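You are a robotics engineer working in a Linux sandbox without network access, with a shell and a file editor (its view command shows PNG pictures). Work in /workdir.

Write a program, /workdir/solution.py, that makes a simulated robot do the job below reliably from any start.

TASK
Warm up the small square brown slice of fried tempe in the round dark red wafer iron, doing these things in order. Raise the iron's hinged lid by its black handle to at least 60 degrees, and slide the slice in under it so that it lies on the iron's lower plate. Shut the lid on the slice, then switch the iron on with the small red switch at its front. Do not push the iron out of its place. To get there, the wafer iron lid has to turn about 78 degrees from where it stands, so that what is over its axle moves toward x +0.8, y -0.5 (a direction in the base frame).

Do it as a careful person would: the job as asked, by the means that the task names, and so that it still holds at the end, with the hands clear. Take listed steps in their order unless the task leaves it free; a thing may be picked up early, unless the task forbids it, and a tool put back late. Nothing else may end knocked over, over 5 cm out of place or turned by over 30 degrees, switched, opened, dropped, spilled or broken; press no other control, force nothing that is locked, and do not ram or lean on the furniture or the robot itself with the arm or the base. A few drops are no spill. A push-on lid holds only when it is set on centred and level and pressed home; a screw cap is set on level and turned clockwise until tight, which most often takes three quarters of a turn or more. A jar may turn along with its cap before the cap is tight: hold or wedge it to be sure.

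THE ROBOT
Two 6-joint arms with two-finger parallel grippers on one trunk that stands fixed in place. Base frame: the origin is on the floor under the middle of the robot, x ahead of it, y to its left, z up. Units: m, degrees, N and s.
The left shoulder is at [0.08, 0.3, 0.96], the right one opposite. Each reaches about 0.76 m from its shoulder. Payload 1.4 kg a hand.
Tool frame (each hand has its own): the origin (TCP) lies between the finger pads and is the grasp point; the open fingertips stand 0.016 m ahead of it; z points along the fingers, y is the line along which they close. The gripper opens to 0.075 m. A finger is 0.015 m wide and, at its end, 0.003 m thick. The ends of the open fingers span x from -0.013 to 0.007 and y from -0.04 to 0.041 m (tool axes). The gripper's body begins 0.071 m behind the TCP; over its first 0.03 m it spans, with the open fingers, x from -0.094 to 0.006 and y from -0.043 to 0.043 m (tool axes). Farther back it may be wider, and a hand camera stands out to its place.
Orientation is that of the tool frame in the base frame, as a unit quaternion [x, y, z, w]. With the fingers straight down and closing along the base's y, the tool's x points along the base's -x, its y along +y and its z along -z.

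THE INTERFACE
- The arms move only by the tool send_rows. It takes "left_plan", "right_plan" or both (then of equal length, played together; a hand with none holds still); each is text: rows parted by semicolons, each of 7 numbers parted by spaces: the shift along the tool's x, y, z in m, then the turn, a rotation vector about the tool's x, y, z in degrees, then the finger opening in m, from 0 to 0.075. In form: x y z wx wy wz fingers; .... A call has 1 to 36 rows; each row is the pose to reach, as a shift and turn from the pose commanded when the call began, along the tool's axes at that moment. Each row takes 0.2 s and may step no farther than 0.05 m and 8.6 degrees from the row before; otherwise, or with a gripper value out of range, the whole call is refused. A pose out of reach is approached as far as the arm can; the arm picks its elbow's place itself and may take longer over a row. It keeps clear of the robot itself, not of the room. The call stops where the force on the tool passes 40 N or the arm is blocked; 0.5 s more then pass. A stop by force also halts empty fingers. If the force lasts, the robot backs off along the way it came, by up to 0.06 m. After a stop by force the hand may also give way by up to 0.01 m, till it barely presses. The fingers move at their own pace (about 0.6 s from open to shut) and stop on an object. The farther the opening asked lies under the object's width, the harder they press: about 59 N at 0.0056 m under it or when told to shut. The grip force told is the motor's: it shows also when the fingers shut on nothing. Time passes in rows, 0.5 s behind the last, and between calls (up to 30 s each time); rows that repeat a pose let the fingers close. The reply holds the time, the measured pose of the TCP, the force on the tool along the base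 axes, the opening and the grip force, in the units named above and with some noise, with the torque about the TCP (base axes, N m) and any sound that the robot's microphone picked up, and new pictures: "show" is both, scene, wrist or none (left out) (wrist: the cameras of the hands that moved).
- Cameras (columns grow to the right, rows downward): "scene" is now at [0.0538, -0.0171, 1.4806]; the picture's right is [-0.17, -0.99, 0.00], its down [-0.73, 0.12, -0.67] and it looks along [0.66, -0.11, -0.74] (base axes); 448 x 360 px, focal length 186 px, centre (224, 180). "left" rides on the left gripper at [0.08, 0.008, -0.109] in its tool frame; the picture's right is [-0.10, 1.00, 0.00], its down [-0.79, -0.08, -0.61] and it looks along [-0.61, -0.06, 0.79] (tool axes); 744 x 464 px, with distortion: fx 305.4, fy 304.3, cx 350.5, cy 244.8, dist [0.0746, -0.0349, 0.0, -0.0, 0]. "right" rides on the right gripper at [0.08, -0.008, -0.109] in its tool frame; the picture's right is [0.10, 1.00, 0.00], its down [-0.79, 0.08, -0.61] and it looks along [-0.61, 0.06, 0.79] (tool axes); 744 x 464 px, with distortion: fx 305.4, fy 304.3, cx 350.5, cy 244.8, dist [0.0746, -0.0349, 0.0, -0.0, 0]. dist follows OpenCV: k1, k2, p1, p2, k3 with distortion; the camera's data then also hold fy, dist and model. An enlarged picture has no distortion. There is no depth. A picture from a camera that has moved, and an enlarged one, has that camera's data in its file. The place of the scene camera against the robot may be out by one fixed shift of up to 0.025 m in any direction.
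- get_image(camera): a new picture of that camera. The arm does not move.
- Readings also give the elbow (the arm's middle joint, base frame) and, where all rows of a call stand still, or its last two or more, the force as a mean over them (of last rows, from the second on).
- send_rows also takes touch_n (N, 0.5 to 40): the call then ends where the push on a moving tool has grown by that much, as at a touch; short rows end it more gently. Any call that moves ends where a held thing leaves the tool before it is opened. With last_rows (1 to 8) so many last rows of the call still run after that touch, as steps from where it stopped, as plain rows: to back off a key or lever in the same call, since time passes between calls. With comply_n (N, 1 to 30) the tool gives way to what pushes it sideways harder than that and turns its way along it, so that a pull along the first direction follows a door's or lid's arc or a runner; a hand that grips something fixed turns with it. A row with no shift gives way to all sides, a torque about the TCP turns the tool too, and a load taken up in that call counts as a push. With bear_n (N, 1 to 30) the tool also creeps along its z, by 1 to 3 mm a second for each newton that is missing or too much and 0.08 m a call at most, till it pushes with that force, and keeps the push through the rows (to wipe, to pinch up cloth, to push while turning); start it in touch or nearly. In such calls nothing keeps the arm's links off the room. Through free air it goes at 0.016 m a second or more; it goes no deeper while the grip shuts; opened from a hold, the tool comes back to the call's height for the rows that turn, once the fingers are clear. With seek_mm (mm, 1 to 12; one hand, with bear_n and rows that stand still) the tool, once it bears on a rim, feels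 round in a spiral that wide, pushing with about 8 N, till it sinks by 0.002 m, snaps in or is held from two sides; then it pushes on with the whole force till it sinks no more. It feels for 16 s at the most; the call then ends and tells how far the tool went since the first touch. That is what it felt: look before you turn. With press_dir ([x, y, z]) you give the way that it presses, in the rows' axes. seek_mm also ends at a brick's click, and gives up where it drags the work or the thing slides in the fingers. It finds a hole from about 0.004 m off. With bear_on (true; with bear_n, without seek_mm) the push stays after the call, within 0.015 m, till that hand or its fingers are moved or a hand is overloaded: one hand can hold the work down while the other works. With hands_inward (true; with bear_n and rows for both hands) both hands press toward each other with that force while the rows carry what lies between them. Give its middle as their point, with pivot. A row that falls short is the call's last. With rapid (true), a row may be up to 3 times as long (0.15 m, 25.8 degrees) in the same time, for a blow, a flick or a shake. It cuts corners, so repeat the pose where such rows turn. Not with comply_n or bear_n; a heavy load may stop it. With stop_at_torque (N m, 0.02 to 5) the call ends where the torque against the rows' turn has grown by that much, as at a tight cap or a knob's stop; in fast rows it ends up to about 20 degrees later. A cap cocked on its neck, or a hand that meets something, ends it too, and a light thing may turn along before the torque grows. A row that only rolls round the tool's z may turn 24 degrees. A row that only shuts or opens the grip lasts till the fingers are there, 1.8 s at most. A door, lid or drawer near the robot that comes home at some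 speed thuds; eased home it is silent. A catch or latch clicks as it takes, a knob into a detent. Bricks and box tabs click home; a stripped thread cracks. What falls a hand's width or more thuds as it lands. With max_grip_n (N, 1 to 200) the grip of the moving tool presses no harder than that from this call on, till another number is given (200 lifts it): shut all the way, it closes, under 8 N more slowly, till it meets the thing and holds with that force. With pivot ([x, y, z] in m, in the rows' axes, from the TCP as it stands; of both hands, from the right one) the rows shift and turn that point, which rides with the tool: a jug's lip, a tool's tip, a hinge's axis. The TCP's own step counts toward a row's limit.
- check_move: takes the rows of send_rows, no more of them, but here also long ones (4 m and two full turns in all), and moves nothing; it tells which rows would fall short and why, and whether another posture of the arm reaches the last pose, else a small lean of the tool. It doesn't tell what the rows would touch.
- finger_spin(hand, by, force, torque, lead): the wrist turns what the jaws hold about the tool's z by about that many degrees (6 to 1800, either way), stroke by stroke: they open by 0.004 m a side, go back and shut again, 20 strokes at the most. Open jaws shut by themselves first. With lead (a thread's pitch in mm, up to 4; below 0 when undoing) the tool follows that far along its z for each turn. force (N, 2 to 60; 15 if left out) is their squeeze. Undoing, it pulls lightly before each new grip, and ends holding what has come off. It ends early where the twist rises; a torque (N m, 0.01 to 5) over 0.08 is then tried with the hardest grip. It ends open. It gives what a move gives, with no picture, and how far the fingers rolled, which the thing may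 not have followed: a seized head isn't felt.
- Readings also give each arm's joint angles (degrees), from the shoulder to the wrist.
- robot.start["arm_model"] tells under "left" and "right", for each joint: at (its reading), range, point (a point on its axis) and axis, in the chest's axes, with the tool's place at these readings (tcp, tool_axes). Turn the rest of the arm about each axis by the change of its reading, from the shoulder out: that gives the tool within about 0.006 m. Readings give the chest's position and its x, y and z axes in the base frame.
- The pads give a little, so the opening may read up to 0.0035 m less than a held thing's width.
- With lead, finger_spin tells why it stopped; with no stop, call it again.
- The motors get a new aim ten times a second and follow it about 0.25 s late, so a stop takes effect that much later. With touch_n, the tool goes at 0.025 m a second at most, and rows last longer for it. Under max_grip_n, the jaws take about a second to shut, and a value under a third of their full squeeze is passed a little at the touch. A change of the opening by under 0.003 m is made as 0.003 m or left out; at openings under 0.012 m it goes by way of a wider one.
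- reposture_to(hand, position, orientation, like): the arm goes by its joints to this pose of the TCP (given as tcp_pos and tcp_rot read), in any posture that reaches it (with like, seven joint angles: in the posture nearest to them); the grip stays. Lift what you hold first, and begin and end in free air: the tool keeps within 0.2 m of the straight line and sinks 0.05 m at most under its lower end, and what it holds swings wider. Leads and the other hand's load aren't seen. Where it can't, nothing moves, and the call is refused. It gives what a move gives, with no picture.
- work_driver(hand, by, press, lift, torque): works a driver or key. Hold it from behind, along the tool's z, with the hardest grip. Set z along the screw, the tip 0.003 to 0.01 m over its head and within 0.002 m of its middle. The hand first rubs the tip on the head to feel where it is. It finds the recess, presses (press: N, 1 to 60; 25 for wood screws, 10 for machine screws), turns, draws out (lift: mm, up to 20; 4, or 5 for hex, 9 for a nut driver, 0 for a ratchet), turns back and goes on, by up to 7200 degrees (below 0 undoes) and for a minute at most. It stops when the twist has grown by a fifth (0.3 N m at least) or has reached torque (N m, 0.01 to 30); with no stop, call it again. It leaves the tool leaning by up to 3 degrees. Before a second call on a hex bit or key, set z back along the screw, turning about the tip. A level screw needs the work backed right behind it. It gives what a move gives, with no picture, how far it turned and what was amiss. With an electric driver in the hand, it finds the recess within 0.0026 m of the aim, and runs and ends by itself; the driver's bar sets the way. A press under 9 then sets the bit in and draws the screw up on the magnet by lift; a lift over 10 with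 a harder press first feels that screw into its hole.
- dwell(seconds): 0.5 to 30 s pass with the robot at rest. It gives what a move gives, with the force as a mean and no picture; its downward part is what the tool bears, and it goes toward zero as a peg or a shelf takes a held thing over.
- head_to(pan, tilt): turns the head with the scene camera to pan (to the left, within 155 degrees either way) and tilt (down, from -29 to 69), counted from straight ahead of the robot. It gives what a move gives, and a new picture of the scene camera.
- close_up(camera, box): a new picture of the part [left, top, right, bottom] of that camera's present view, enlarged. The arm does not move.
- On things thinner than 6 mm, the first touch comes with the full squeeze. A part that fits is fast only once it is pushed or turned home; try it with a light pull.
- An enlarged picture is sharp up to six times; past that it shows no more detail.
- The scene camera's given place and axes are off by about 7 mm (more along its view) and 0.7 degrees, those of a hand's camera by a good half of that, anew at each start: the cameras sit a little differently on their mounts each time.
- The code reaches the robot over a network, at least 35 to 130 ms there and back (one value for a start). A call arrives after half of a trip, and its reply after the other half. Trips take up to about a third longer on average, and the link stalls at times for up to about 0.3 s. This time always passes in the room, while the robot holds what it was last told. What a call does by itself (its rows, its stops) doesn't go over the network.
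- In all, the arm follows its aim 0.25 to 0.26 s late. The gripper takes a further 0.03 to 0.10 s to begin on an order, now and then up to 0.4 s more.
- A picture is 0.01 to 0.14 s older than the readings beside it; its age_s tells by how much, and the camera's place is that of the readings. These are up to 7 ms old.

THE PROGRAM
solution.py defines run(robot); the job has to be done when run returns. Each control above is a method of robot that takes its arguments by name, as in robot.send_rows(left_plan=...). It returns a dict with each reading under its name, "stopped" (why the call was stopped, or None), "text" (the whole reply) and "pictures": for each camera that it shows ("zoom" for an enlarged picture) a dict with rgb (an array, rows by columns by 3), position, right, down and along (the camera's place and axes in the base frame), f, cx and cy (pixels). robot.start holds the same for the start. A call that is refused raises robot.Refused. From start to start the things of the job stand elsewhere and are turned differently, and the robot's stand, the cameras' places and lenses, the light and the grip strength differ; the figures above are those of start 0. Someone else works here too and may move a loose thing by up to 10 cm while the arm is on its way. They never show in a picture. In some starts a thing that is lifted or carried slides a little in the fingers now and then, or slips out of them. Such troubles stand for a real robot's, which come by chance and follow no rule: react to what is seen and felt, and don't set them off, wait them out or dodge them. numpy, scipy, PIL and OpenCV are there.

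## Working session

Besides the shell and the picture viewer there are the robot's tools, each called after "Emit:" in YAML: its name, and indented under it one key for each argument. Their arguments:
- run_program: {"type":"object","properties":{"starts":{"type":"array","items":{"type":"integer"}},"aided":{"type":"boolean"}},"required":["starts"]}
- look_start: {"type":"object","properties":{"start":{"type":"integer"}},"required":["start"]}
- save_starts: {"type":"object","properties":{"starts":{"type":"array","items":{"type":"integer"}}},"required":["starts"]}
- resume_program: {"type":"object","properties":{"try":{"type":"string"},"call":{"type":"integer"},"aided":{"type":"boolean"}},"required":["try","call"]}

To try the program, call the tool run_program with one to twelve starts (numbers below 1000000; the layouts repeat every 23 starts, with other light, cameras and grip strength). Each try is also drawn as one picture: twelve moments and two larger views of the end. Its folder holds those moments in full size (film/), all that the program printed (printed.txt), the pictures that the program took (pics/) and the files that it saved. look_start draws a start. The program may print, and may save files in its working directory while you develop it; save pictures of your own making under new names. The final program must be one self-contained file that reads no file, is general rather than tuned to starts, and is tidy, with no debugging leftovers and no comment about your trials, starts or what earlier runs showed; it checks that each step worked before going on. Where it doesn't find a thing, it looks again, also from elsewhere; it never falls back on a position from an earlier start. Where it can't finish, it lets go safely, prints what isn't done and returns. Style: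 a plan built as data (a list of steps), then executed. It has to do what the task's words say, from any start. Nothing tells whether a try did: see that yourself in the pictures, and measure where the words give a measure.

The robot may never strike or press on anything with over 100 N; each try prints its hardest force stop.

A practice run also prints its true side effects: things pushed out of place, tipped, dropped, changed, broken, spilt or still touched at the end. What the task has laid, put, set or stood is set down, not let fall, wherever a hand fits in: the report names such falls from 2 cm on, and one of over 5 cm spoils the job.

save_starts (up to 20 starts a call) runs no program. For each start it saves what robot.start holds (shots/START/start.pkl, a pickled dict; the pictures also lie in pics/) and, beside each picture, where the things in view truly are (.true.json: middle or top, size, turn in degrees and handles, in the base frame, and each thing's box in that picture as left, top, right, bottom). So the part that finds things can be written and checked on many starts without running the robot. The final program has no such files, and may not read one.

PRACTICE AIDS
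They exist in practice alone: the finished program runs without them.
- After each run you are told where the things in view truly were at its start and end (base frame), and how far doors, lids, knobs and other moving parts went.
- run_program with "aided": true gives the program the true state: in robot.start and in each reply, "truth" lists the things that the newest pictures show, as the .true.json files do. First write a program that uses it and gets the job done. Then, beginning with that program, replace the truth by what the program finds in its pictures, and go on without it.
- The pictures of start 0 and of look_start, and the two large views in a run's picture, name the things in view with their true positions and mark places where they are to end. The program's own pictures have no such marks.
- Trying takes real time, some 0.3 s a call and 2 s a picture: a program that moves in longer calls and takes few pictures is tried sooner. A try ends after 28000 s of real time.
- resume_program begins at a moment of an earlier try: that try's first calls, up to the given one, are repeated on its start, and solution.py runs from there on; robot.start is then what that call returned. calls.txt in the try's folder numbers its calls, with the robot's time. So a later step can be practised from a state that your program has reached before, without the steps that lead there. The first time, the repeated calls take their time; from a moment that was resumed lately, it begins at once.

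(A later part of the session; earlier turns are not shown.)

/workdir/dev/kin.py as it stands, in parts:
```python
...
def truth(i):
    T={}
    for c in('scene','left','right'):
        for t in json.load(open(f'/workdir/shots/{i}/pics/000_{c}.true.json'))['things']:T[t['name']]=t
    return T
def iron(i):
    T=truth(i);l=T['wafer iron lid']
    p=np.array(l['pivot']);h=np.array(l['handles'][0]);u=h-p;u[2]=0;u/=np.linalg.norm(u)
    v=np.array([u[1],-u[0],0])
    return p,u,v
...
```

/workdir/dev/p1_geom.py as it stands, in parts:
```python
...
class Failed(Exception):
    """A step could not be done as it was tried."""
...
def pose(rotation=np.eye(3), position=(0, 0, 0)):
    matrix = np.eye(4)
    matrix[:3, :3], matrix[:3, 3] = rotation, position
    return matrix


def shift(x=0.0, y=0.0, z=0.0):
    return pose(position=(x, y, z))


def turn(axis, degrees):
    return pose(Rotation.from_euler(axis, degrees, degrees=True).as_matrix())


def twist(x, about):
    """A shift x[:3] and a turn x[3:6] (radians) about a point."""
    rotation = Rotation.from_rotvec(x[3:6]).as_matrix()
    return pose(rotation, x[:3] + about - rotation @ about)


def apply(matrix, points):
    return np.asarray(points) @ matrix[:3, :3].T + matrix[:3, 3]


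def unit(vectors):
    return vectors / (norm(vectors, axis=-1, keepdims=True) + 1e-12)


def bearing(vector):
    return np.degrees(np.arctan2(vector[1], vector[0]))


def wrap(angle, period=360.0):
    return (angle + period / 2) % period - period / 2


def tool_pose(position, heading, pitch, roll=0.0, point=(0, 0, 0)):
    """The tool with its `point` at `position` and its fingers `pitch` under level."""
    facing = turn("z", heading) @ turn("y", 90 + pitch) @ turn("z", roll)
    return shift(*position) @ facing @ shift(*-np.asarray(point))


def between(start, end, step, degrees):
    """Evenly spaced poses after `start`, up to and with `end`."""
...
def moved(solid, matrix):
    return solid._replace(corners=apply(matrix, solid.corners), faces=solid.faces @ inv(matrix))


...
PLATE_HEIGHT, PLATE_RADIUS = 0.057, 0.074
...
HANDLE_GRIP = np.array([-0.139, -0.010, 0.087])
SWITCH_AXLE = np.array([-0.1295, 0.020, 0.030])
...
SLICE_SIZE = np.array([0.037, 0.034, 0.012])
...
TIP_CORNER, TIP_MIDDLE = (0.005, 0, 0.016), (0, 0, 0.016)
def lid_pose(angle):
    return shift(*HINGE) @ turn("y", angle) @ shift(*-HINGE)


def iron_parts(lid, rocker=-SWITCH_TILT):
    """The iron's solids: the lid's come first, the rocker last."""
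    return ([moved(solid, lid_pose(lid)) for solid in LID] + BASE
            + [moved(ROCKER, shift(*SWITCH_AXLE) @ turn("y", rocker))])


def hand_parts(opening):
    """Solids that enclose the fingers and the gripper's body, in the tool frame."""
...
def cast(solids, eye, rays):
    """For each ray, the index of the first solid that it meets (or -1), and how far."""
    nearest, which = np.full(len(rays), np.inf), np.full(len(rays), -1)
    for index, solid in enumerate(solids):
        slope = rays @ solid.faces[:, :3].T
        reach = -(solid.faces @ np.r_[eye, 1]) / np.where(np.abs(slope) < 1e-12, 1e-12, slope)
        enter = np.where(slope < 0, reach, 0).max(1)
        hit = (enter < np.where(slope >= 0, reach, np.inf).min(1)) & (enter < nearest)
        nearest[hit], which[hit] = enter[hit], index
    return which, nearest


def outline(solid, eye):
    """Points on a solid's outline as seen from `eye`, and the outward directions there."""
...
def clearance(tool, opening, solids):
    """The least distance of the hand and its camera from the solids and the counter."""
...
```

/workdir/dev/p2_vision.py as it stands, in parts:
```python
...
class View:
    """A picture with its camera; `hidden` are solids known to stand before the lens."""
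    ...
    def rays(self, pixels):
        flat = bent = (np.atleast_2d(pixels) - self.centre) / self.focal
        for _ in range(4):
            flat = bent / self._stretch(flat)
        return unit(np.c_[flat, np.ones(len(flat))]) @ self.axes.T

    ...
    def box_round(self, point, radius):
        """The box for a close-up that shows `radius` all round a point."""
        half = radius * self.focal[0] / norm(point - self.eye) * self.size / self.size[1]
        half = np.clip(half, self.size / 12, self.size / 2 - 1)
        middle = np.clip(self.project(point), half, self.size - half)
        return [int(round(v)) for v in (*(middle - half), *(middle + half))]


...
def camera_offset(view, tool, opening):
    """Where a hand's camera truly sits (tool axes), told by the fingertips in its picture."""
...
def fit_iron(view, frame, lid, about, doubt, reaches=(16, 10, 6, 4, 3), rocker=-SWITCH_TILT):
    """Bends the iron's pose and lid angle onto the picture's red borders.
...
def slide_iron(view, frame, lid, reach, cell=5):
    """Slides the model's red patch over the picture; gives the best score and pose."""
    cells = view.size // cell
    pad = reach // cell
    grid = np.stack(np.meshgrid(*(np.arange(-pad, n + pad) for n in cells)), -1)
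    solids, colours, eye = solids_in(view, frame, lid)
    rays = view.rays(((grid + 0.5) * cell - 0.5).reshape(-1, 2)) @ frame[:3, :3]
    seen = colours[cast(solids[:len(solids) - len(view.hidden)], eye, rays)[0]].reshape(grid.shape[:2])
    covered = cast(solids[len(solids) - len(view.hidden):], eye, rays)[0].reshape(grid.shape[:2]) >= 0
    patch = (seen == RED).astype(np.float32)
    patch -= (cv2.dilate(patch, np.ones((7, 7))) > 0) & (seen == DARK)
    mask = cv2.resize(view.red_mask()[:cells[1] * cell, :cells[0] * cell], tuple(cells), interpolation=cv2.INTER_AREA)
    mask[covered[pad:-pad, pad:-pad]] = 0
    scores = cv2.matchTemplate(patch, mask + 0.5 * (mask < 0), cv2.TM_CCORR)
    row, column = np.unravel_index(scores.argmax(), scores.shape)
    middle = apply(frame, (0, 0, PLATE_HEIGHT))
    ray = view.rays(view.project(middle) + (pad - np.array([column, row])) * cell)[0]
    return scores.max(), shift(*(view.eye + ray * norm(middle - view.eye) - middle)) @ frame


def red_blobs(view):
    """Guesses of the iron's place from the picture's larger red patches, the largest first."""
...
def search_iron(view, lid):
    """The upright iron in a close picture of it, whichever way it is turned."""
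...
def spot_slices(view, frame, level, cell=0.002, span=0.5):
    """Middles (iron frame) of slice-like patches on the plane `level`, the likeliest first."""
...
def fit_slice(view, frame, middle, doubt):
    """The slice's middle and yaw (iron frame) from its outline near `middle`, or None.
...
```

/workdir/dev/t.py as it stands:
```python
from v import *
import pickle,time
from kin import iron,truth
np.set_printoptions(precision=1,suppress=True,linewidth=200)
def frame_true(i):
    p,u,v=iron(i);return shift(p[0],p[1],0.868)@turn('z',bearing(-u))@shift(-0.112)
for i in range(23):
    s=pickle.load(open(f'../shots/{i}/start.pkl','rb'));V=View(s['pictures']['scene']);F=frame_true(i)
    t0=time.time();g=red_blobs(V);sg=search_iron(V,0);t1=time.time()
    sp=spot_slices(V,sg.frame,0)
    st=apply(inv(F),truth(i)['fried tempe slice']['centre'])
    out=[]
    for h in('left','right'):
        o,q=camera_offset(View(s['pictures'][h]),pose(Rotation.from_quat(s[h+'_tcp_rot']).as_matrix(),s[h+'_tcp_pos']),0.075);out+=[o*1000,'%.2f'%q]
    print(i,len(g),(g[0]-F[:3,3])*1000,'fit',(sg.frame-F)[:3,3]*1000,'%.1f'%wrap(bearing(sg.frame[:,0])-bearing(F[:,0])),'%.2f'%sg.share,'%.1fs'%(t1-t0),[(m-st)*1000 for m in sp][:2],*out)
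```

```bash
cd /workdir/dev && python3 - <<'EOF'
s=open('p2_vision.py').read()
s=s.replace("mask + 0.5 * (mask < 0), cv2.TM_CCORR)","np.maximum(mask, -0.5).astype(np.float32), cv2.TM_CCORR)")
open('p2_vision.py','w').write(s)
s=open('p1_geom.py').read()
a=s.index("    for index, solid in enumerate(solids):\n        slope");z=s.index("    return which, nearest")
s=s[:a]+'''    for index, solid in enumerate(solids):
        middle = solid.corners.mean(0)
        near = np.flatnonzero(norm(np.cross(unit(rays), middle - eye), axis=1)
                              < norm(solid.corners - middle, axis=1).max())
        slope = rays[near] @ solid.faces[:, :3].T
        reach = -(solid.faces @ np.r_[eye, 1]) / np.where(np.abs(slope) < 1e-12, 1e-12, slope)
        enter = np.where(slope < 0, reach, 0).max(1)
        hit = (enter < np.where(slope >= 0, reach, np.inf).min(1)) & (enter < nearest[near])
        nearest[near[hit]], which[near[hit]] = enter[hit], index
'''+s[z:]
open('p1_geom.py','w').write(s)
EOF
cat p1_geom.py p2_vision.py > v.py; python3 t.py
```

```text
0 1 [ 16.9 -12.9  67.9] fit [ 7.7 -6.1 19.7] 0.0 1.00 1.0s [] [-1.5 -1.1  1.6] 0.83 [-2.7 -1.4  3.5] 0.69
1 1 [-16.9   7.1  67.2] fit [-18.5   7.8   9.8] 0.5 0.98 1.0s [] [ 3.9 -1.5  4.3] 0.86 [  8.5  -0.2 -18.3] 0.17
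2 1 [  1.4 -20.7  64.1] fit [ -1.7 -16.3  12.7] 0.3 1.00 1.0s [array([ 5.9,  3.5, -0. ])] [ 8.5 -0.8 15.6] 0.07 [-5.5  0.3  8.2] 0.90
3 1 [12.7 -8.9 48.8] fit [-0.2 -7.6  5.8] 0.1 0.96 0.9s [array([ 4.4,  3.2, -0. ])] [ 11.4  -2.8 -17.2] 0.10 [ -4.9   2.4 -16.2] 0.07
4 1 [ -6.5 -24.8  58.1] fit [ -0.7 -17.2   0.3] 1.3 0.97 1.1s [array([ 4.7,  4.8, -0. ])] [-6.6 -1.6  6.1] 0.52 [-1.4  2.7  1.6] 0.72
5 1 [ 6.4 14.4 47.7] fit [-7.9 17.7 -0.2] 1.4 0.96 1.0s [array([  30.1, -128.2,   -0. ])] [ 0.8 -3.1 -5.3] 0.83 [ 2.   4.  -5.7] 0.10
6 1 [ 23.4 -14.4  46. ] fit [10.2 -4.1  1.4] -0.5 0.97 1.0s [] [2.5 6.1 2.3] 0.79 [ 0.6  3.2 -2.1] 0.55
7 1 [  8.3 -36.   64.5] fit [  0.4 -27.8  17.4] 0.0 1.00 0.7s [array([ 0.9,  3.4, -0. ])] [ 5.4 -3.  -3.9] 0.14 [  6.5  -3.3 -21.9] 0.14
8 1 [ 3.8  3.3 38.9] fit [-10.2   6.3  -0.2] 0.2 0.99 0.8s [] [-2.  -1.3 -2.8] 0.90 [-0.1  2.2 -5.6] 0.45
9 1 [-2.2 14.4 57.5] fit [-15.5  20.4  12.9] 0.9 1.00 1.0s [] [  3.5   0.1 -11.1] 0.90 [ 1.4 -1.3 -0. ] 0.45
10 1 [ 34.7 -11.4  33.1] fit [20.2  1.6 -4.3] 178.2 0.96 0.8s [] [ 5.4 -0.1  1.4] 0.14 [-0.1 -0.6  1.6] 0.86
11 1 [20.  -9.7 61.8] fit [ 4.4 -2.6 15. ] -0.2 0.98 0.6s [array([281. , 208.3,  -0. ])] [ 4.9 -0.4  1.1] 0.79 [-1.9 -2.   2.1] 0.90
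12 1 [-6.1 -0.6 79. ] fit [-5.1  4.6 17.2] 0.0 0.99 0.7s [array([   7.1, -129.2,   -0. ])] [ 3.1  1.1 -7.5] 0.72 [  5.    0.4 -14.1] 0.79
13 1 [  6.2 -16.5  52.9] fit [  0.5 -11.8  -0.8] -0.7 0.98 1.0s [array([ 2.1,  1.9, -0. ])] [ 8.5 -0.  -1.9] 0.66 [-5.1  4.1 -0.5] 0.90
14 1 [21.1  7.4 63.8] fit [14.3 13.7 15.4] 1.3 1.00 1.0s [] [-6.2  7.6 -0.9] 0.10 [ 2.3 -8.1  3.3] 0.93
15 1 [  6.  -24.7  57.6] fit [ -9.3 -20.8  15. ] -0.5 1.00 1.0s [array([ 2.6,  4.5, -0. ])] [ 2.9 -0.1 -4.4] 0.93 [ 6.3 -3.4 -8.3] 0.17
16 1 [10.2  6.7 73.8] fit [ 6.9  9.3 19.5] 0.9 1.00 1.0s [array([282.4, 196. ,  -0. ])] [-0.7 -1.5  0.8] 0.83 [-1.7 -2.   6.9] 0.86
17 1 [ 28.7 -21.1  57.4] fit [ 18.1 -15.1  11.2] -0.1 0.97 1.0s [array([-283.8,  164.7,   -0. ])] [-0.3 -2.4  1.5] 0.93 [-3.  -2.8 -1.2] 0.62
18 1 [28.9 -7.1 54.2] fit [22.6 -2.7  4.7] 0.2 0.98 1.0s [] [-3.7 -6.4  7.7] 0.59 [ -1.2  -1.7 -11.6] 0.17
19 1 [ 3.7 22.8 68.9] fit [ 5.2 25.4 10.8] 0.4 0.99 1.0s [array([ 3.3,  4.1, -0. ])] [ 11.8  -2.8 -24.3] 0.17 [ 1.3 -1.4 -2.8] 0.79
20 1 [ 21.9 -16.4  62.4] fit [  9.8 -10.3  15.3] 1.0 1.00 1.0s [] [-1.1  1.1 -0.1] 0.90 [-10.7  -3.8  -8.6] 0.07
21 1 [-22.2  -9.4  79. ] fit [-19.5  -3.7  21.1] -0.3 0.99 1.0s [] [-2.   0.9 -0.3] 0.69 [-5.6  1.2  1.7] 0.93
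22 1 [13.2 11.6 43.2] fit [-0.8 17.1  0.6] 0.9 1.00 1.1s [array([-246. ,   87.1,   -0. ]), array([-298.2,  165.4,   -0. ])] [ 1.4  1.1 -0.1] 0.86 [  9.5   4.2 -15.9] 0.10
```

```bash
cd /workdir/dev && cat > p3_arm.py <<'EOF'
# ---------------------------------------------------------------------- arms

WIDE = 0.075
JOINT_MARGIN = np.array([[3, 3], [3, 3], [26, 3], [3, 3], [6, 6], [5, 5]])


class Arm:
    """One arm with its gripper and camera."""

    def __init__(self, robot, side):
        self.robot, self.side, self.reply = robot, side, robot.start
        self.command = self.tool
        self.opening = WIDE
        self.offset = np.zeros(3)    # of the camera from its given place, in tool axes
        self.frame = None            # the iron's pose in this arm's readings

        model = robot.start["arm_model"][side]
        joints = [i for i, (low, high) in enumerate(model["range"]) if high > low]
        chest = pose(np.array(robot.start["chest axes"]).T, robot.start["chest position"])
        self.rest = np.array(model["at"])[joints]
        self.limits = np.array(model["range"])[joints] + JOINT_MARGIN * (1, -1)
        self.pivots = apply(chest, np.array(model["point"])[joints])
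        self.axes = unit(np.array(model["axis"])[joints] @ chest[:3, :3].T)
        self.rest_tool = chest @ pose(np.array(model["tool_axes"]).T, model["tcp"])
        self.shoulder = self.pivots[0]

    @property
    def tool(self):
        return pose(Rotation.from_quat(self.reply[self.side + "_tcp_rot"]).as_matrix(),
                    self.reply[self.side + "_tcp_pos"])

    @property
    def gap(self):
        return self.reply[self.side + "_opening"]

    @property
    def lag(self):
        """The shift by which the command now stands beyond the tool."""
        return shift(*(self.command - self.tool)[:3, 3])

    def reaches(self, target):
        """Whether the joints can bring the tool to this pose, with some room to spare."""
        angles = self.rest.copy()
        angles[0] += bearing(target[:3, 3] - self.shoulder) * np.sign(self.axes[0, 2])
        for _ in range(40):
            chain, columns = np.eye(4), []
            for pivot, axis, angle in zip(self.pivots, self.axes, np.radians(angles - self.rest)):
                columns.append((apply(chain, pivot), chain[:3, :3] @ axis))
                chain = chain @ twist(np.r_[0, 0, 0, axis * angle], pivot)
            tool = chain @ self.rest_tool
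            error = np.r_[(target - tool)[:3, 3],
                          0.2 * Rotation.from_matrix(target[:3, :3] @ tool[:3, :3].T).as_rotvec()]
            if norm(error) < 0.0005:
                return True
            jacobian = np.array([np.r_[np.cross(axis, tool[:3, 3] - pivot), 0.2 * axis] for pivot, axis in columns]).T
            step = np.linalg.solve(jacobian.T @ jacobian + 1e-4 * np.eye(6), jacobian.T @ error)
            angles = np.clip(angles + np.clip(np.degrees(step), -15, 15), *self.limits.T)
        return False

    def move(self, *poses, opening=None, step=0.035, hold=1, **options):
        """Goes through the poses on straight lines, `step` a row, and rests `hold` rows."""
        self.opening = self.opening if opening is None else opening
        path = [self.command]
        for target in poses:
            path += between(path[-1], target, step, 7.0)
        path = path[1:] + path[-1:] * hold
        while path:
            rows, path = path[:36], path[36:]
            plan = []
            for target in rows:
                local = inv(self.command) @ target
                row = (*local[:3, 3], *Rotation.from_matrix(local[:3, :3]).as_rotvec(degrees=True), self.opening)
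                plan.append(" ".join(f"{value:.5f}" for value in row))
            self.reply = self.robot.send_rows(**{self.side + "_plan": "; ".join(plan)}, **options)
            self.command = rows[-1]
            if self.reply["stopped"] or "out of reach" in self.reply["text"]:
                self.command = self.tool
                raise Failed(f"the {self.side} arm fell short: {self.reply['stopped'] or 'out of reach'}")

    def grip(self, force):
        self.move(opening=0.0, hold=6, max_grip_n=force)

    def release(self, opening):
        self.move(opening=opening, hold=3)

    def _view(self, picture):
        tool = self.tool
        hand = [moved(solid, tool) for solid in hand_parts(max(self.gap, 0))]
        return View(picture, tool[:3, :3] @ self.offset, hand)

    def look(self, *poses, **options):
        """Moves, comes to rest and takes a picture."""
        self.move(*poses, hold=2, show="wrist", **options)
        pictures = self.reply.get("pictures") or {}
        if self.side not in pictures:
            pictures = self.robot.get_image(camera=self.side)["pictures"]
        return self._view(pictures[self.side])

    def close_up(self, view, point, radius):
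        reply = self.robot.close_up(camera=self.side, box=view.box_round(point, radius))
        return self._view(reply["pictures"]["zoom"])

    def near_body(self, forward, height, heading, pitch):
        """A pose `forward` of the shoulder and `height` above it."""
        return tool_pose(self.shoulder + (forward, 0, height), heading, pitch)


EOF
cat > p4_job.py <<'EOF'
# ----------------------------------------------------------------------- job

LID_OPEN, LID_ENOUGH, LID_SHUT = 77.0, 66.0, 2.0
HANDLE_FORCE, SLICE_FORCE = 7.0, 4.5
PICK_PITCH = 46.0
GOOD_FIT = 0.6


class Job:
    """What is known of the scene, and the steps that change it."""

    def __init__(self, robot):
        self.robot = robot
        self.left, self.right = Arm(robot, "left"), Arm(robot, "right")
        self.scene = View(robot.start["pictures"]["scene"])
        self.frame = None    # the iron's pose as the head sees it
        self.lid = 0.0
        self.slice = None    # its middle, in the iron's frame

    # -- looking

    def head_close_up(self, point, radius):
        reply = self.robot.close_up(camera="scene", box=self.scene.box_round(point, radius))
        return View(reply["pictures"]["zoom"])

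    def head_views(self):
        """The head's present view, then views with the head turned elsewhere."""
        yield self.scene
        for pan, tilt in ((0, 45), (-35, 45), (35, 45), (0, 25), (0, 62)):
            self.scene = View(self.robot.head_to(pan=pan, tilt=tilt)["pictures"]["scene"])
            yield self.scene

    def find_iron(self):
        for view in self.head_views():
            for guess in red_blobs(view):
                sighting = search_iron(self.head_close_up(guess, 0.17), self.lid)
                if sighting.share > GOOD_FIT and sighting.count > 100:
                    self.frame = sighting.frame
                    return
        raise Failed("the wafer iron is not to be seen")

    def find_slice(self):
        for view in self.head_views():
            for sideways in (0.1, -0.15, 0.35):
                close = self.head_close_up(apply(self.frame, (-0.08, sideways, 0)), 0.2)
                for level in (0.0, PLATE_HEIGHT):
                    for middle in spot_slices(close, self.frame, level)[:4]:
                        found = fit_slice(close, self.frame, middle, 0.003)
                        if found and (level > 0) == (norm(found[0][:2]) < 0.135):
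                            self.slice = found[0]
                            return
        raise Failed("the slice is not to be seen")

    def see_iron(self, arm, view, rough=False, lid_doubt=1.0):
        """Fits the iron to a hand's picture and keeps the pose if the fit is good."""
        about = arm.tool[:3, 3]
        if rough:
            starts = [slide_iron(view, arm.frame @ turn("z", yaw), self.lid, 90)[1] for yaw in (0, -10, 10)]
            sighting = max((fit_iron(view, start, self.lid, about, (0.025, 6, 6, lid_doubt), (24, 16, 10, 6, 4, 3))
                            for start in starts), key=lambda result: result.share * min(result.count, 150))
        else:
            sighting = fit_iron(view, arm.frame, self.lid, about, (0.006, 1.5, 1.5, lid_doubt))
        good = sighting.share > GOOD_FIT and sighting.count > (100 if rough else 40)
        if good:
            arm.frame, self.lid = sighting.frame, sighting.lid
        return good

    def see_slice(self, view, doubt):
        """The slice's middle and yaw as the left hand sees it, near where it was last."""
        arm = self.left
        level = self.slice[2] - SLICE_SIZE[2] / 2
        spots = [middle for middle in spot_slices(view, arm.frame, level, span=0.45) if norm(middle - self.slice) < 0.16]
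        for middle in sorted(spots, key=lambda spot: norm(spot - self.slice))[:2] + [self.slice]:
            found = fit_slice(arm.close_up(view, apply(arm.frame, middle), 0.045), arm.frame, middle, doubt)
            if found:
                self.slice = found[0]
                return found[1]
        return None

    # -- getting ready

    def ready_hands(self):
        """Lifts both hands over the counter's height and squares each camera with its fingers."""
        for arm in (self.left, self.right):
            arm.move(shift(z=0.08) @ arm.command, arm.near_body(0.27, 0.11, 0, 65), opening=WIDE)
            for heading, pitch in ((0, 25), (-15, 12), (15, 12), (0, 0)):
                arm.offset = np.zeros(3)
                view = arm.look(arm.near_body(0.36, 0.16, heading, pitch))
                offset, agreement = camera_offset(view, arm.tool, arm.gap)
                if agreement > 0.6:
                    arm.offset = offset
                    break
            arm.frame = self.frame

    # -- the lid

    def handle_pose(self, angle, back=0.0):
        """The right hand's hold on the handle with the lid at `angle`, drawn `back` to the side."""
        heading, pitch = np.interp(angle, (0, 70), (78, 90)), np.interp(angle, (0, 35), (13, 0))
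        hold = tool_pose(HANDLE_GRIP, heading, pitch, -90) @ shift(-0.15 * back, 0, -back)
        return self.right.frame @ lid_pose(angle) @ hold

    def swing(self, start, end):
        count = int(abs(end - start) / 3) + 2
        self.right.move(*(self.handle_pose(angle) for angle in np.linspace(start, end, count)[1:]))

    def raise_lid(self):
        arm = self.right
        over = tool_pose((-0.138, -0.12, 0.162), 80, 50)
        if not self.see_iron(arm, arm.look(arm.frame @ over), rough=True):
            raise Failed("the right hand does not see the iron")
        arm.move(shift(z=0.045) @ self.handle_pose(0, 0.065), opening=0.05, hold=0)
        self.see_iron(arm, arm.look(self.handle_pose(0, 0.055), step=0.02))
        arm.move(self.handle_pose(0), step=0.015)
        arm.grip(HANDLE_FORCE)
        if not 0.009 < arm.gap < 0.03:
            raise Failed("the handle is not in the fingers")
        self.swing(0, LID_OPEN)
        arm.release(0.045)
        self.lid = LID_OPEN
        self.measure_lid()

    def measure_lid(self):
        view = self.head_close_up(apply(self.frame, (0, 0, 0.1)), 0.2)
        sighting = fit_iron(view, self.frame, self.lid, self.frame[:3, 3], (0.003, 0.3, 1, 15), (24, 16, 10, 6, 4, 3))
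        self.lid = sighting.lid

    def shut_lid(self):
        arm = self.right
        arm.grip(HANDLE_FORCE)
        self.swing(LID_OPEN, 8)
        aim = 8
        self.lid = 10
        for _ in range(6):
            self.see_iron(arm, arm.look(), lid_doubt=6)
            if self.lid < LID_SHUT:
                break
            new = aim - min(self.lid - 0.5, 6)
            self.swing(aim, new)
            self.lid -= aim - new
            aim = new
        arm.release(0.05)
        arm.move(self.handle_pose(0, 0.06), step=0.02, hold=0)
        arm.move(shift(z=0.06) @ arm.command, arm.near_body(0.30, 0.14, 0, 45), opening=WIDE)
        self.measure_lid()

    # -- the slice

    def outward(self, point):
        """The heading (iron frame) from the left shoulder to a point of the iron's frame."""
        return bearing(point - apply(inv(self.left.frame), self.left.shoulder))

    def pick_pose(self, yaw):
        """The best way to take the slice: square to its sides, in reach and clear of the iron."""
        arm, solids = self.left, iron_parts(self.lid)
        corner = self.slice - (0, 0, SLICE_SIZE[2] / 2 - 0.002)
        options = []
        for away in range(-60, 61, 4):
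            heading = self.outward(corner) + away
            for pitch in (PICK_PITCH, PICK_PITCH - 4, PICK_PITCH + 10):
                askew = abs(wrap(heading - yaw, 90))
                options.append((askew + 0.25 * abs(away) + 1.5 * abs(pitch - PICK_PITCH), heading, pitch))
        for _, heading, pitch in sorted(options):
            hold = tool_pose(corner, heading, pitch, point=TIP_CORNER)
            if clearance(hold, 0.06, solids) > 0.003 and arm.reaches(arm.frame @ shift(z=0.04) @ hold):
                return heading, pitch
        raise Failed("the slice lies where the hand cannot take it")

    def pick_slice(self):
        arm = self.left

        def above(height, heading, pitch):
            corner = self.slice + (0, 0, height - SLICE_SIZE[2] / 2)
            return arm.frame @ tool_pose(corner, heading, pitch, point=TIP_CORNER) 

        view = arm.look(above(0.11, self.outward(self.slice) - 8, 42), opening=WIDE)
        if not self.see_iron(arm, view, rough=True):
            raise Failed("the left hand does not see the iron")
        yaw = self.see_slice(view, 0.002)
        if yaw is None:
            raise Failed("the left hand does not see the slice")
        heading, pitch = self.pick_pose(yaw)
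        for height in (0.06, 0.025):
            view = arm.look(above(height, heading, pitch), opening=0.065, step=0.02)
            self.see_slice(view, 0.003)
        view = arm.look(arm.lag @ above(0.002, heading, pitch), step=0.008)
        self.see_slice(view, 0.003)
        arm.grip(SLICE_FORCE)
        arm.look(shift(z=0.03) @ arm.command, step=0.012)
        self.pitch = pitch
        if not 0.025 < arm.gap < 0.052:
            raise Failed("the slice is not in the fingers")

    def place_pose(self):
        arm = self.left
        heading = self.outward(np.zeros(3))
        options = [(abs(pitch - self.pitch) + 500 * short, short, pitch)
                   for short in np.arange(0, 0.0351, 0.005) for pitch in np.arange(self.pitch, 33, -2)]
        for _, short, pitch in sorted(options):
            corner = apply(turn("z", heading), (-short, 0, PLATE_HEIGHT))
            hold = tool_pose(corner, heading, pitch, point=TIP_CORNER)
            if arm.reaches(arm.frame @ shift(z=0.015) @ hold):
                return hold
        raise Failed("the plate is out of reach")

    def place_slice(self):
        arm = self.left
        arm.move(shift(z=0.075) @ arm.command, step=0.02, hold=0)
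        hold = self.place_pose()
        back = shift(*-0.04 * hold[:3, 2])
        self.see_iron(arm, arm.look(arm.frame @ shift(z=0.025) @ back @ hold, step=0.025))
        hold = self.place_pose()
        self.see_iron(arm, arm.look(arm.frame @ shift(z=0.02) @ hold, step=0.012))
        self.see_iron(arm, arm.look(arm.lag @ arm.frame @ shift(z=0.001) @ hold, step=0.007))
        arm.release(arm.gap + 0.02)
        view = arm.look(arm.frame @ shift(z=0.015) @ back @ hold, arm.frame @ shift(z=0.03) @ back @ back @ hold, step=0.015)
        self.see_iron(arm, view)
        self.slice = hold[:3, 3] * (1, 1, 0) + (0, 0, PLATE_HEIGHT + SLICE_SIZE[2] / 2)
        self.see_slice(view, 0.002)
        arm.move(arm.frame @ tool_pose((-0.2, 0.1, 0.16), -10, 40))
        arm.move(arm.near_body(0.33, 0.14, -20, 40))

    # -- the switch

    def switch_on(self):
        arm = self.left

        def tip_at(x, z=0.0):
            return arm.frame @ tool_pose(SWITCH_AXLE + (x, 0, 0.0065 + z), -5, 24, 90, TIP_MIDDLE)

        arm.move(tip_at(-0.08, 0.08), opening=0.0, max_grip_n=20, hold=0)
        if not self.see_iron(arm, arm.look(tip_at(-0.065, 0.03)), rough=True):
            raise Failed("the left hand does not see the iron")
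        self.see_iron(arm, arm.look(tip_at(-0.035), step=0.015))
        self.see_iron(arm, arm.look(arm.lag @ tip_at(-0.016), step=0.008))
        lag = arm.lag
        for x in (-0.008, -0.004, 0.0, 0.004):
            self.see_iron(Probe(arm), arm.look(lag @ tip_at(x), step=0.004))
        self.see_iron(arm, arm.look(tip_at(-0.05), step=0.015))
        arm.move(tip_at(-0.08, 0.08), arm.near_body(0.33, 0.14, -20, 40))
        self.head_close_up(apply(self.frame, SWITCH_AXLE), 0.05)


class Probe:
    def __init__(self, arm):
        self.frame, self.tool = arm.frame, arm.tool


def run(robot):
    job = Job(robot)
    for step in (job.find_iron, job.find_slice, job.ready_hands, job.raise_lid, job.pick_slice, job.place_slice, job.shut_lid, job.switch_on):
        step()
EOF
cat > dbg.py <<'EOF'


# ===================== development logging (not part of the program) =====================
import pickle as _pickle, time as _time, traceback as _tb
np.set_printoptions(precision=1, suppress=True, linewidth=220)
_LOG = []; _FITS = []; _STATE = {}
class _Spy:
    def __init__(s, r):
        s._r = r; s.start = r.start; s.Refused = r.Refused; s.n = 0; s._truth(r.start)
    def _truth(s, rep):
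        for t in rep.get('truth', []) or []: _STATE[t['name']] = t
    def __getattr__(s, name):
        def call(**k):
            rep = getattr(s._r, name)(**k); s.n += 1; s._truth(rep); _STATE['n'] = s.n
            _LOG.append((s.n, name, k, {a: b for a, b in rep.items() if a != 'pictures'}))
            extra = [f'{a}: {b}' for a, b in rep.items() if a not in s.start and a not in ('pictures', 'truth') and 'joints allow' not in a and 'times' not in a]
            if name == 'send_rows':
                h = 'left' if 'left_plan' in k else 'right'
                tr = ''
                if 'wafer iron lid' in _STATE: tr = ' |lid %s sw %s sl %s' % (_STATE['wafer iron lid']['now'], _STATE.get('wafer iron switch', {}).get('now'), _STATE.get('fried tempe slice', {}).get('centre'))
                print('#%d t%.1f %s n%d' % (s.n, rep['t'], h[0], k[h + '_plan'].count(';') + 1), rep[h + '_tcp_pos'], 'F', rep[h + '_ft_force'], 'o', rep[h + '_opening'], rep[h + '_gripper_force'], 'q', np.round(rep[h + '_joint angles']).astype(int)[[0, 1, 3, 4, 5, 6]], rep['stopped'] or '', *extra, tr)
            elif extra: print('#%d' % s.n, name, *extra)
            return rep
        return call
def _true_frame():
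    l = _STATE.get('wafer iron lid')
    if not l: return None
    p = np.array(l['pivot']); c = np.array(_STATE['electric wafer iron']['centre'])
    return shift(p[0], p[1], 0.868) @ turn('z', bearing(p - c)) @ shift(-0.112)
def _wrap(cls, name, after):
    f = getattr(cls, name)
    def g(*a, **k):
        r = f(*a, **k); after(r, *a, **k); return r
    setattr(cls, name, g)
_View_init = View.__init__
def _vi(s, picture, *a, **k):
    _View_init(s, picture, *a, **k); s.src = (picture, a, k); s.n = _STATE.get('n', 0)
View.__init__ = _vi
def _spyfn(name, show):
    f = globals()[name]
    def g(view, *a, **k):
        r = f(view, *a, **k); _FITS.append((name, view.n, view.src, a, k, r, dict(_STATE))); show(r, view, *a, **k); return r
    globals()[name] = g
def _show_iron(r, view, frame, lid, about, *a, **k):
    T = _true_frame(); s = ''
    if T is not None:
        E = T @ inv(r.frame); s = 'true-read rot %s pos %s' % (Rotation.from_matrix(E[:3, :3]).as_rotvec(degrees=True), (apply(E, about) - about) * 1000)
    print('    iron@%d share %.2f n %d lid %.1f tcp %s moved %s' % (view.n, r.share, r.count, r.lid, apply(inv(r.frame), about) * 1000, (apply(inv(r.frame), about) - apply(inv(frame), about)) * 1000), s)
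def _show_slice(r, view, frame, middle, *a, **k):
    T = _true_frame(); s = ''
    if T is not None and r and 'fried tempe slice' in _STATE:
        t = _STATE['fried tempe slice']; s = 'err %s yaw %.0f' % ((r[0] - apply(inv(T), t['centre'])) * 1000, wrap(r[1] + bearing(T[:, 0]) - t['yaw'], 180))
    print('    slice@%d' % view.n, middle * 1000, '->', (r[0] * 1000, round(r[1]), *[round(float(x), 2) for x in r[2:]]) if r else None, s)
_spyfn('fit_iron', _show_iron); _spyfn('fit_slice', _show_slice)
_spyfn('camera_offset', lambda r, view, *a: print('    offset@%d' % view.n, r[0] * 1000, '%.2f' % r[1]))
_spyfn('spot_slices', lambda r, view, *a, **k: None)
for _n in [n for n in vars(Job) if not n.startswith('_') and callable(getattr(Job, n))]:
    if _n in globals().get('_QUIET', ('head_close_up', 'head_views', 'handle_pose', 'outward', 'see_iron', 'see_slice', 'swing')): continue
    def _mk(f, n):
        def g(*a, **k):
            print('>', n); return f(*a, **k)
        return g
    setattr(Job, _n, _mk(getattr(Job, _n), _n))
_run = run
def run(robot):
    try: _run(_Spy(robot))
    except Exception: print(_tb.format_exc())
    finally:
        seen = {}
        fits = [(n, i, seen.setdefault(id(src[0]), ({a: b for a, b in src[0].items()}, tuple(list(map(tuple, x)) if isinstance(x, list) else x for x in src[1]), src[2])), a, k, tuple(r) if isinstance(r, tuple) else r, st) for n, i, src, a, k, r, st in _FITS]
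        _pickle.dump((_LOG, fits), open('log.pkl', 'wb'))
EOF
cat > mk.sh <<'EOF'
#!/bin/bash
cd /workdir/dev
cat p1_geom.py p2_vision.py p3_arm.py p4_job.py > sol.py
if [ "$1" = final ]; then cp sol.py ../solution.py; else cat sol.py dbg.py > ../solution.py; fi
python3 -c "import ast;ast.parse(open('/workdir/solution.py').read())"
EOF
chmod +x mk.sh; ./mk.sh
cat > t.py <<'EOF'
from sol import *
import pickle,kin
np.set_printoptions(precision=0,suppress=True,linewidth=200)
def frame_true(i):
    p,u,v=kin.iron(i);return shift(p[0],p[1],0.868)@turn('z',bearing(-u))@shift(-0.112)
class R:pass
for i in range(23):
    r=R();r.start=pickle.load(open(f'../shots/{i}/start.pkl','rb'));j=Job(r);F=frame_true(i);j.left.frame=j.right.frame=F
    L,A=j.left,j.right;sl=kin.truth(i)['fried tempe slice'];j.slice=apply(inv(F),sl['centre']);j.lid=77
    b=lambda a,*T:''.join('y' if a.reaches(t) else 'N' for t in T)
    tip=lambda x,z=0:F@tool_pose(SWITCH_AXLE + (x, 0, 0.0065 + z), -5, 24, 90, TIP_MIDDLE)
    hd,p=j.pick_pose(sl['yaw']-bearing(F[:,0]));j.pitch=p
    try:H=j.place_pose();pl=(apply(H,TIP_CORNER)*1000,round(np.degrees(np.arcsin(-H[2,2]))),b(L,F@shift(z=0.025)@shift(*-0.04*H[:3,2])@H,F@shift(z=0.02)@H))
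    except Failed as e:pl=e
    print(i,b(L,L.near_body(0.27,0.11,0,65),*[L.near_body(0.36,0.16,h,p) for h,p in((0,25),(-15,12),(15,12),(0,0))],L.near_body(0.33,0.14,-20,40)),
      b(A,F@tool_pose((-0.138,-0.12,0.162),80,50),shift(z=0.045)@j.handle_pose(0,0.065),j.handle_pose(0,0.055),*[j.handle_pose(a) for a in(-4,0,20,40,60,77,82)],A.near_body(0.30,0.14,0,45)),
      b(L,F@tool_pose(j.slice+(0,0,0.104),j.outward(j.slice)-8,42,point=TIP_CORNER)),round(hd-j.outward(j.slice)),round(wrap(hd-sl['yaw']+bearing(F[:,0]),90)),p,pl,b(L,tip(-.08,.08),tip(-.065,.03),tip(-.05),tip(0)),(inv(F)@tip(0))[:3,0].round(1)*10)
EOF
time python3 t.py
```

```text
0 yyyyyy yyyyyyyyyyy y 40 -1 46.0 (array([ 0.,  0., 57.]), 42, 'yy') yyyy [ 1. 10. -0.]
1 yyyyyy yyyyyyyyyyy y 28 0 46.0 (array([ 0.,  0., 57.]), 46, 'yy') yyyy [ 1. 10. -0.]
2 yyyyyy yyyyyyyyyyy y 8 -2 46.0 (array([ 0.,  0., 57.]), 46, 'yy') yyyy [ 1. 10. -0.]
3 yyyyyy yyyyyyyyyyy y 40 -1 46.0 (array([ 0.,  0., 57.]), 44, 'yy') yyyy [ 1. 10. -0.]
4 yyyyyy yyyyyyyyyyy y 16 -1 46.0 (array([ 0.,  0., 57.]), 46, 'yy') yyyy [ 1. 10. -0.]
5 yyyyyy yyyyyyyyyyy y 24 -1 46.0 (array([ 0.,  0., 57.]), 44, 'yy') yyyy [ 1. 10. -0.]
6 yyyyyy yyyyyyyyyyy y -40 1 46.0 (array([ 0.,  0., 57.]), 46, 'yN') yyyy [ 1. 10. -0.]
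7 yyyyyy yyyyyyyyyyy y -32 -1 46.0 (array([ 0.,  0., 57.]), 36, 'yy') yyyy [ 1. 10. -0.]
8 yyyyyy yyyyyyyyyyy y -36 -1 46.0 (array([ 0.,  0., 57.]), 46, 'yy') yyyy [ 1. 10. -0.]
9 yyyyyy yyyyyyyyyyy y -24 2 46.0 (array([ 0.,  0., 57.]), 46, 'yy') yyyy [ 1. 10. -0.]
10 yyyyyy yyyyyyyyyyy y -32 -1 46.0 (array([ 0.,  0., 57.]), 46, 'yy') yyyy [ 1. 10. -0.]
11 yyyyyy yyyyyyyyyyy y -4 1 46.0 (array([ 0.,  0., 57.]), 40, 'yy') yyyy [ 1. 10. -0.]
12 yyyyyy yyyyyyyyyyy y 24 -2 46.0 (array([-20.,   4.,  57.]), 34, 'yN') yyyy [ 1. 10. -0.]
13 yyyyyy yyyyyyyyyyy y -8 0 46.0 (array([ 0.,  0., 57.]), 38, 'yy') yyyy [ 1. 10. -0.]
14 yyyyyy yyyyyyyyyyy y 16 -1 46.0 (array([ 0.,  0., 57.]), 46, 'yy') yyyy [ 1. 10. -0.]
15 yyyyyy yyyyyyyyyyy y -32 2 46.0 (array([ 0.,  0., 57.]), 46, 'yN') yyyy [ 1. 10. -0.]
16 yyyyyy yyyyyyyyyyy y -36 -1 46.0 (array([ 0.,  0., 57.]), 42, 'yy') yyyy [ 1. 10. -0.]
17 yyyyyy yyyyyyyyyNy y -32 -1 46.0 (array([ 0.,  0., 57.]), 36, 'yN') yyyy [ 1. 10. -0.]
18 yyyyyy yyyyyyyyyyy y -20 2 46.0 (array([ 0.,  0., 57.]), 46, 'yN') yyyy [ 1. 10. -0.]
19 yyyyyy yyNyyyyyyyy y 12 0 46.0 (array([ 0.,  0., 57.]), 36, 'yy') yyyy [ 1. 10. -0.]
20 yyyyyy yyyyyyyyyyy y 4 -1 46.0 (array([ 0.,  0., 57.]), 46, 'yy') yyyy [ 1. 10. -0.]
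21 yyyyyy yyyyyyyyyyy y 20 -2 46.0 (array([ 0.,  0., 57.]), 46, 'yy') yyyy [ 1. 10. -0.]
22 yyyyyy yyyyyyyyyyy y 36 -1 46.0 (array([ 0.,  0., 57.]), 46, 'yy') yyyy [ 1. 10. -0.]
real	0m7.690s
user	0m6.869s
sys	0m0.254s
```

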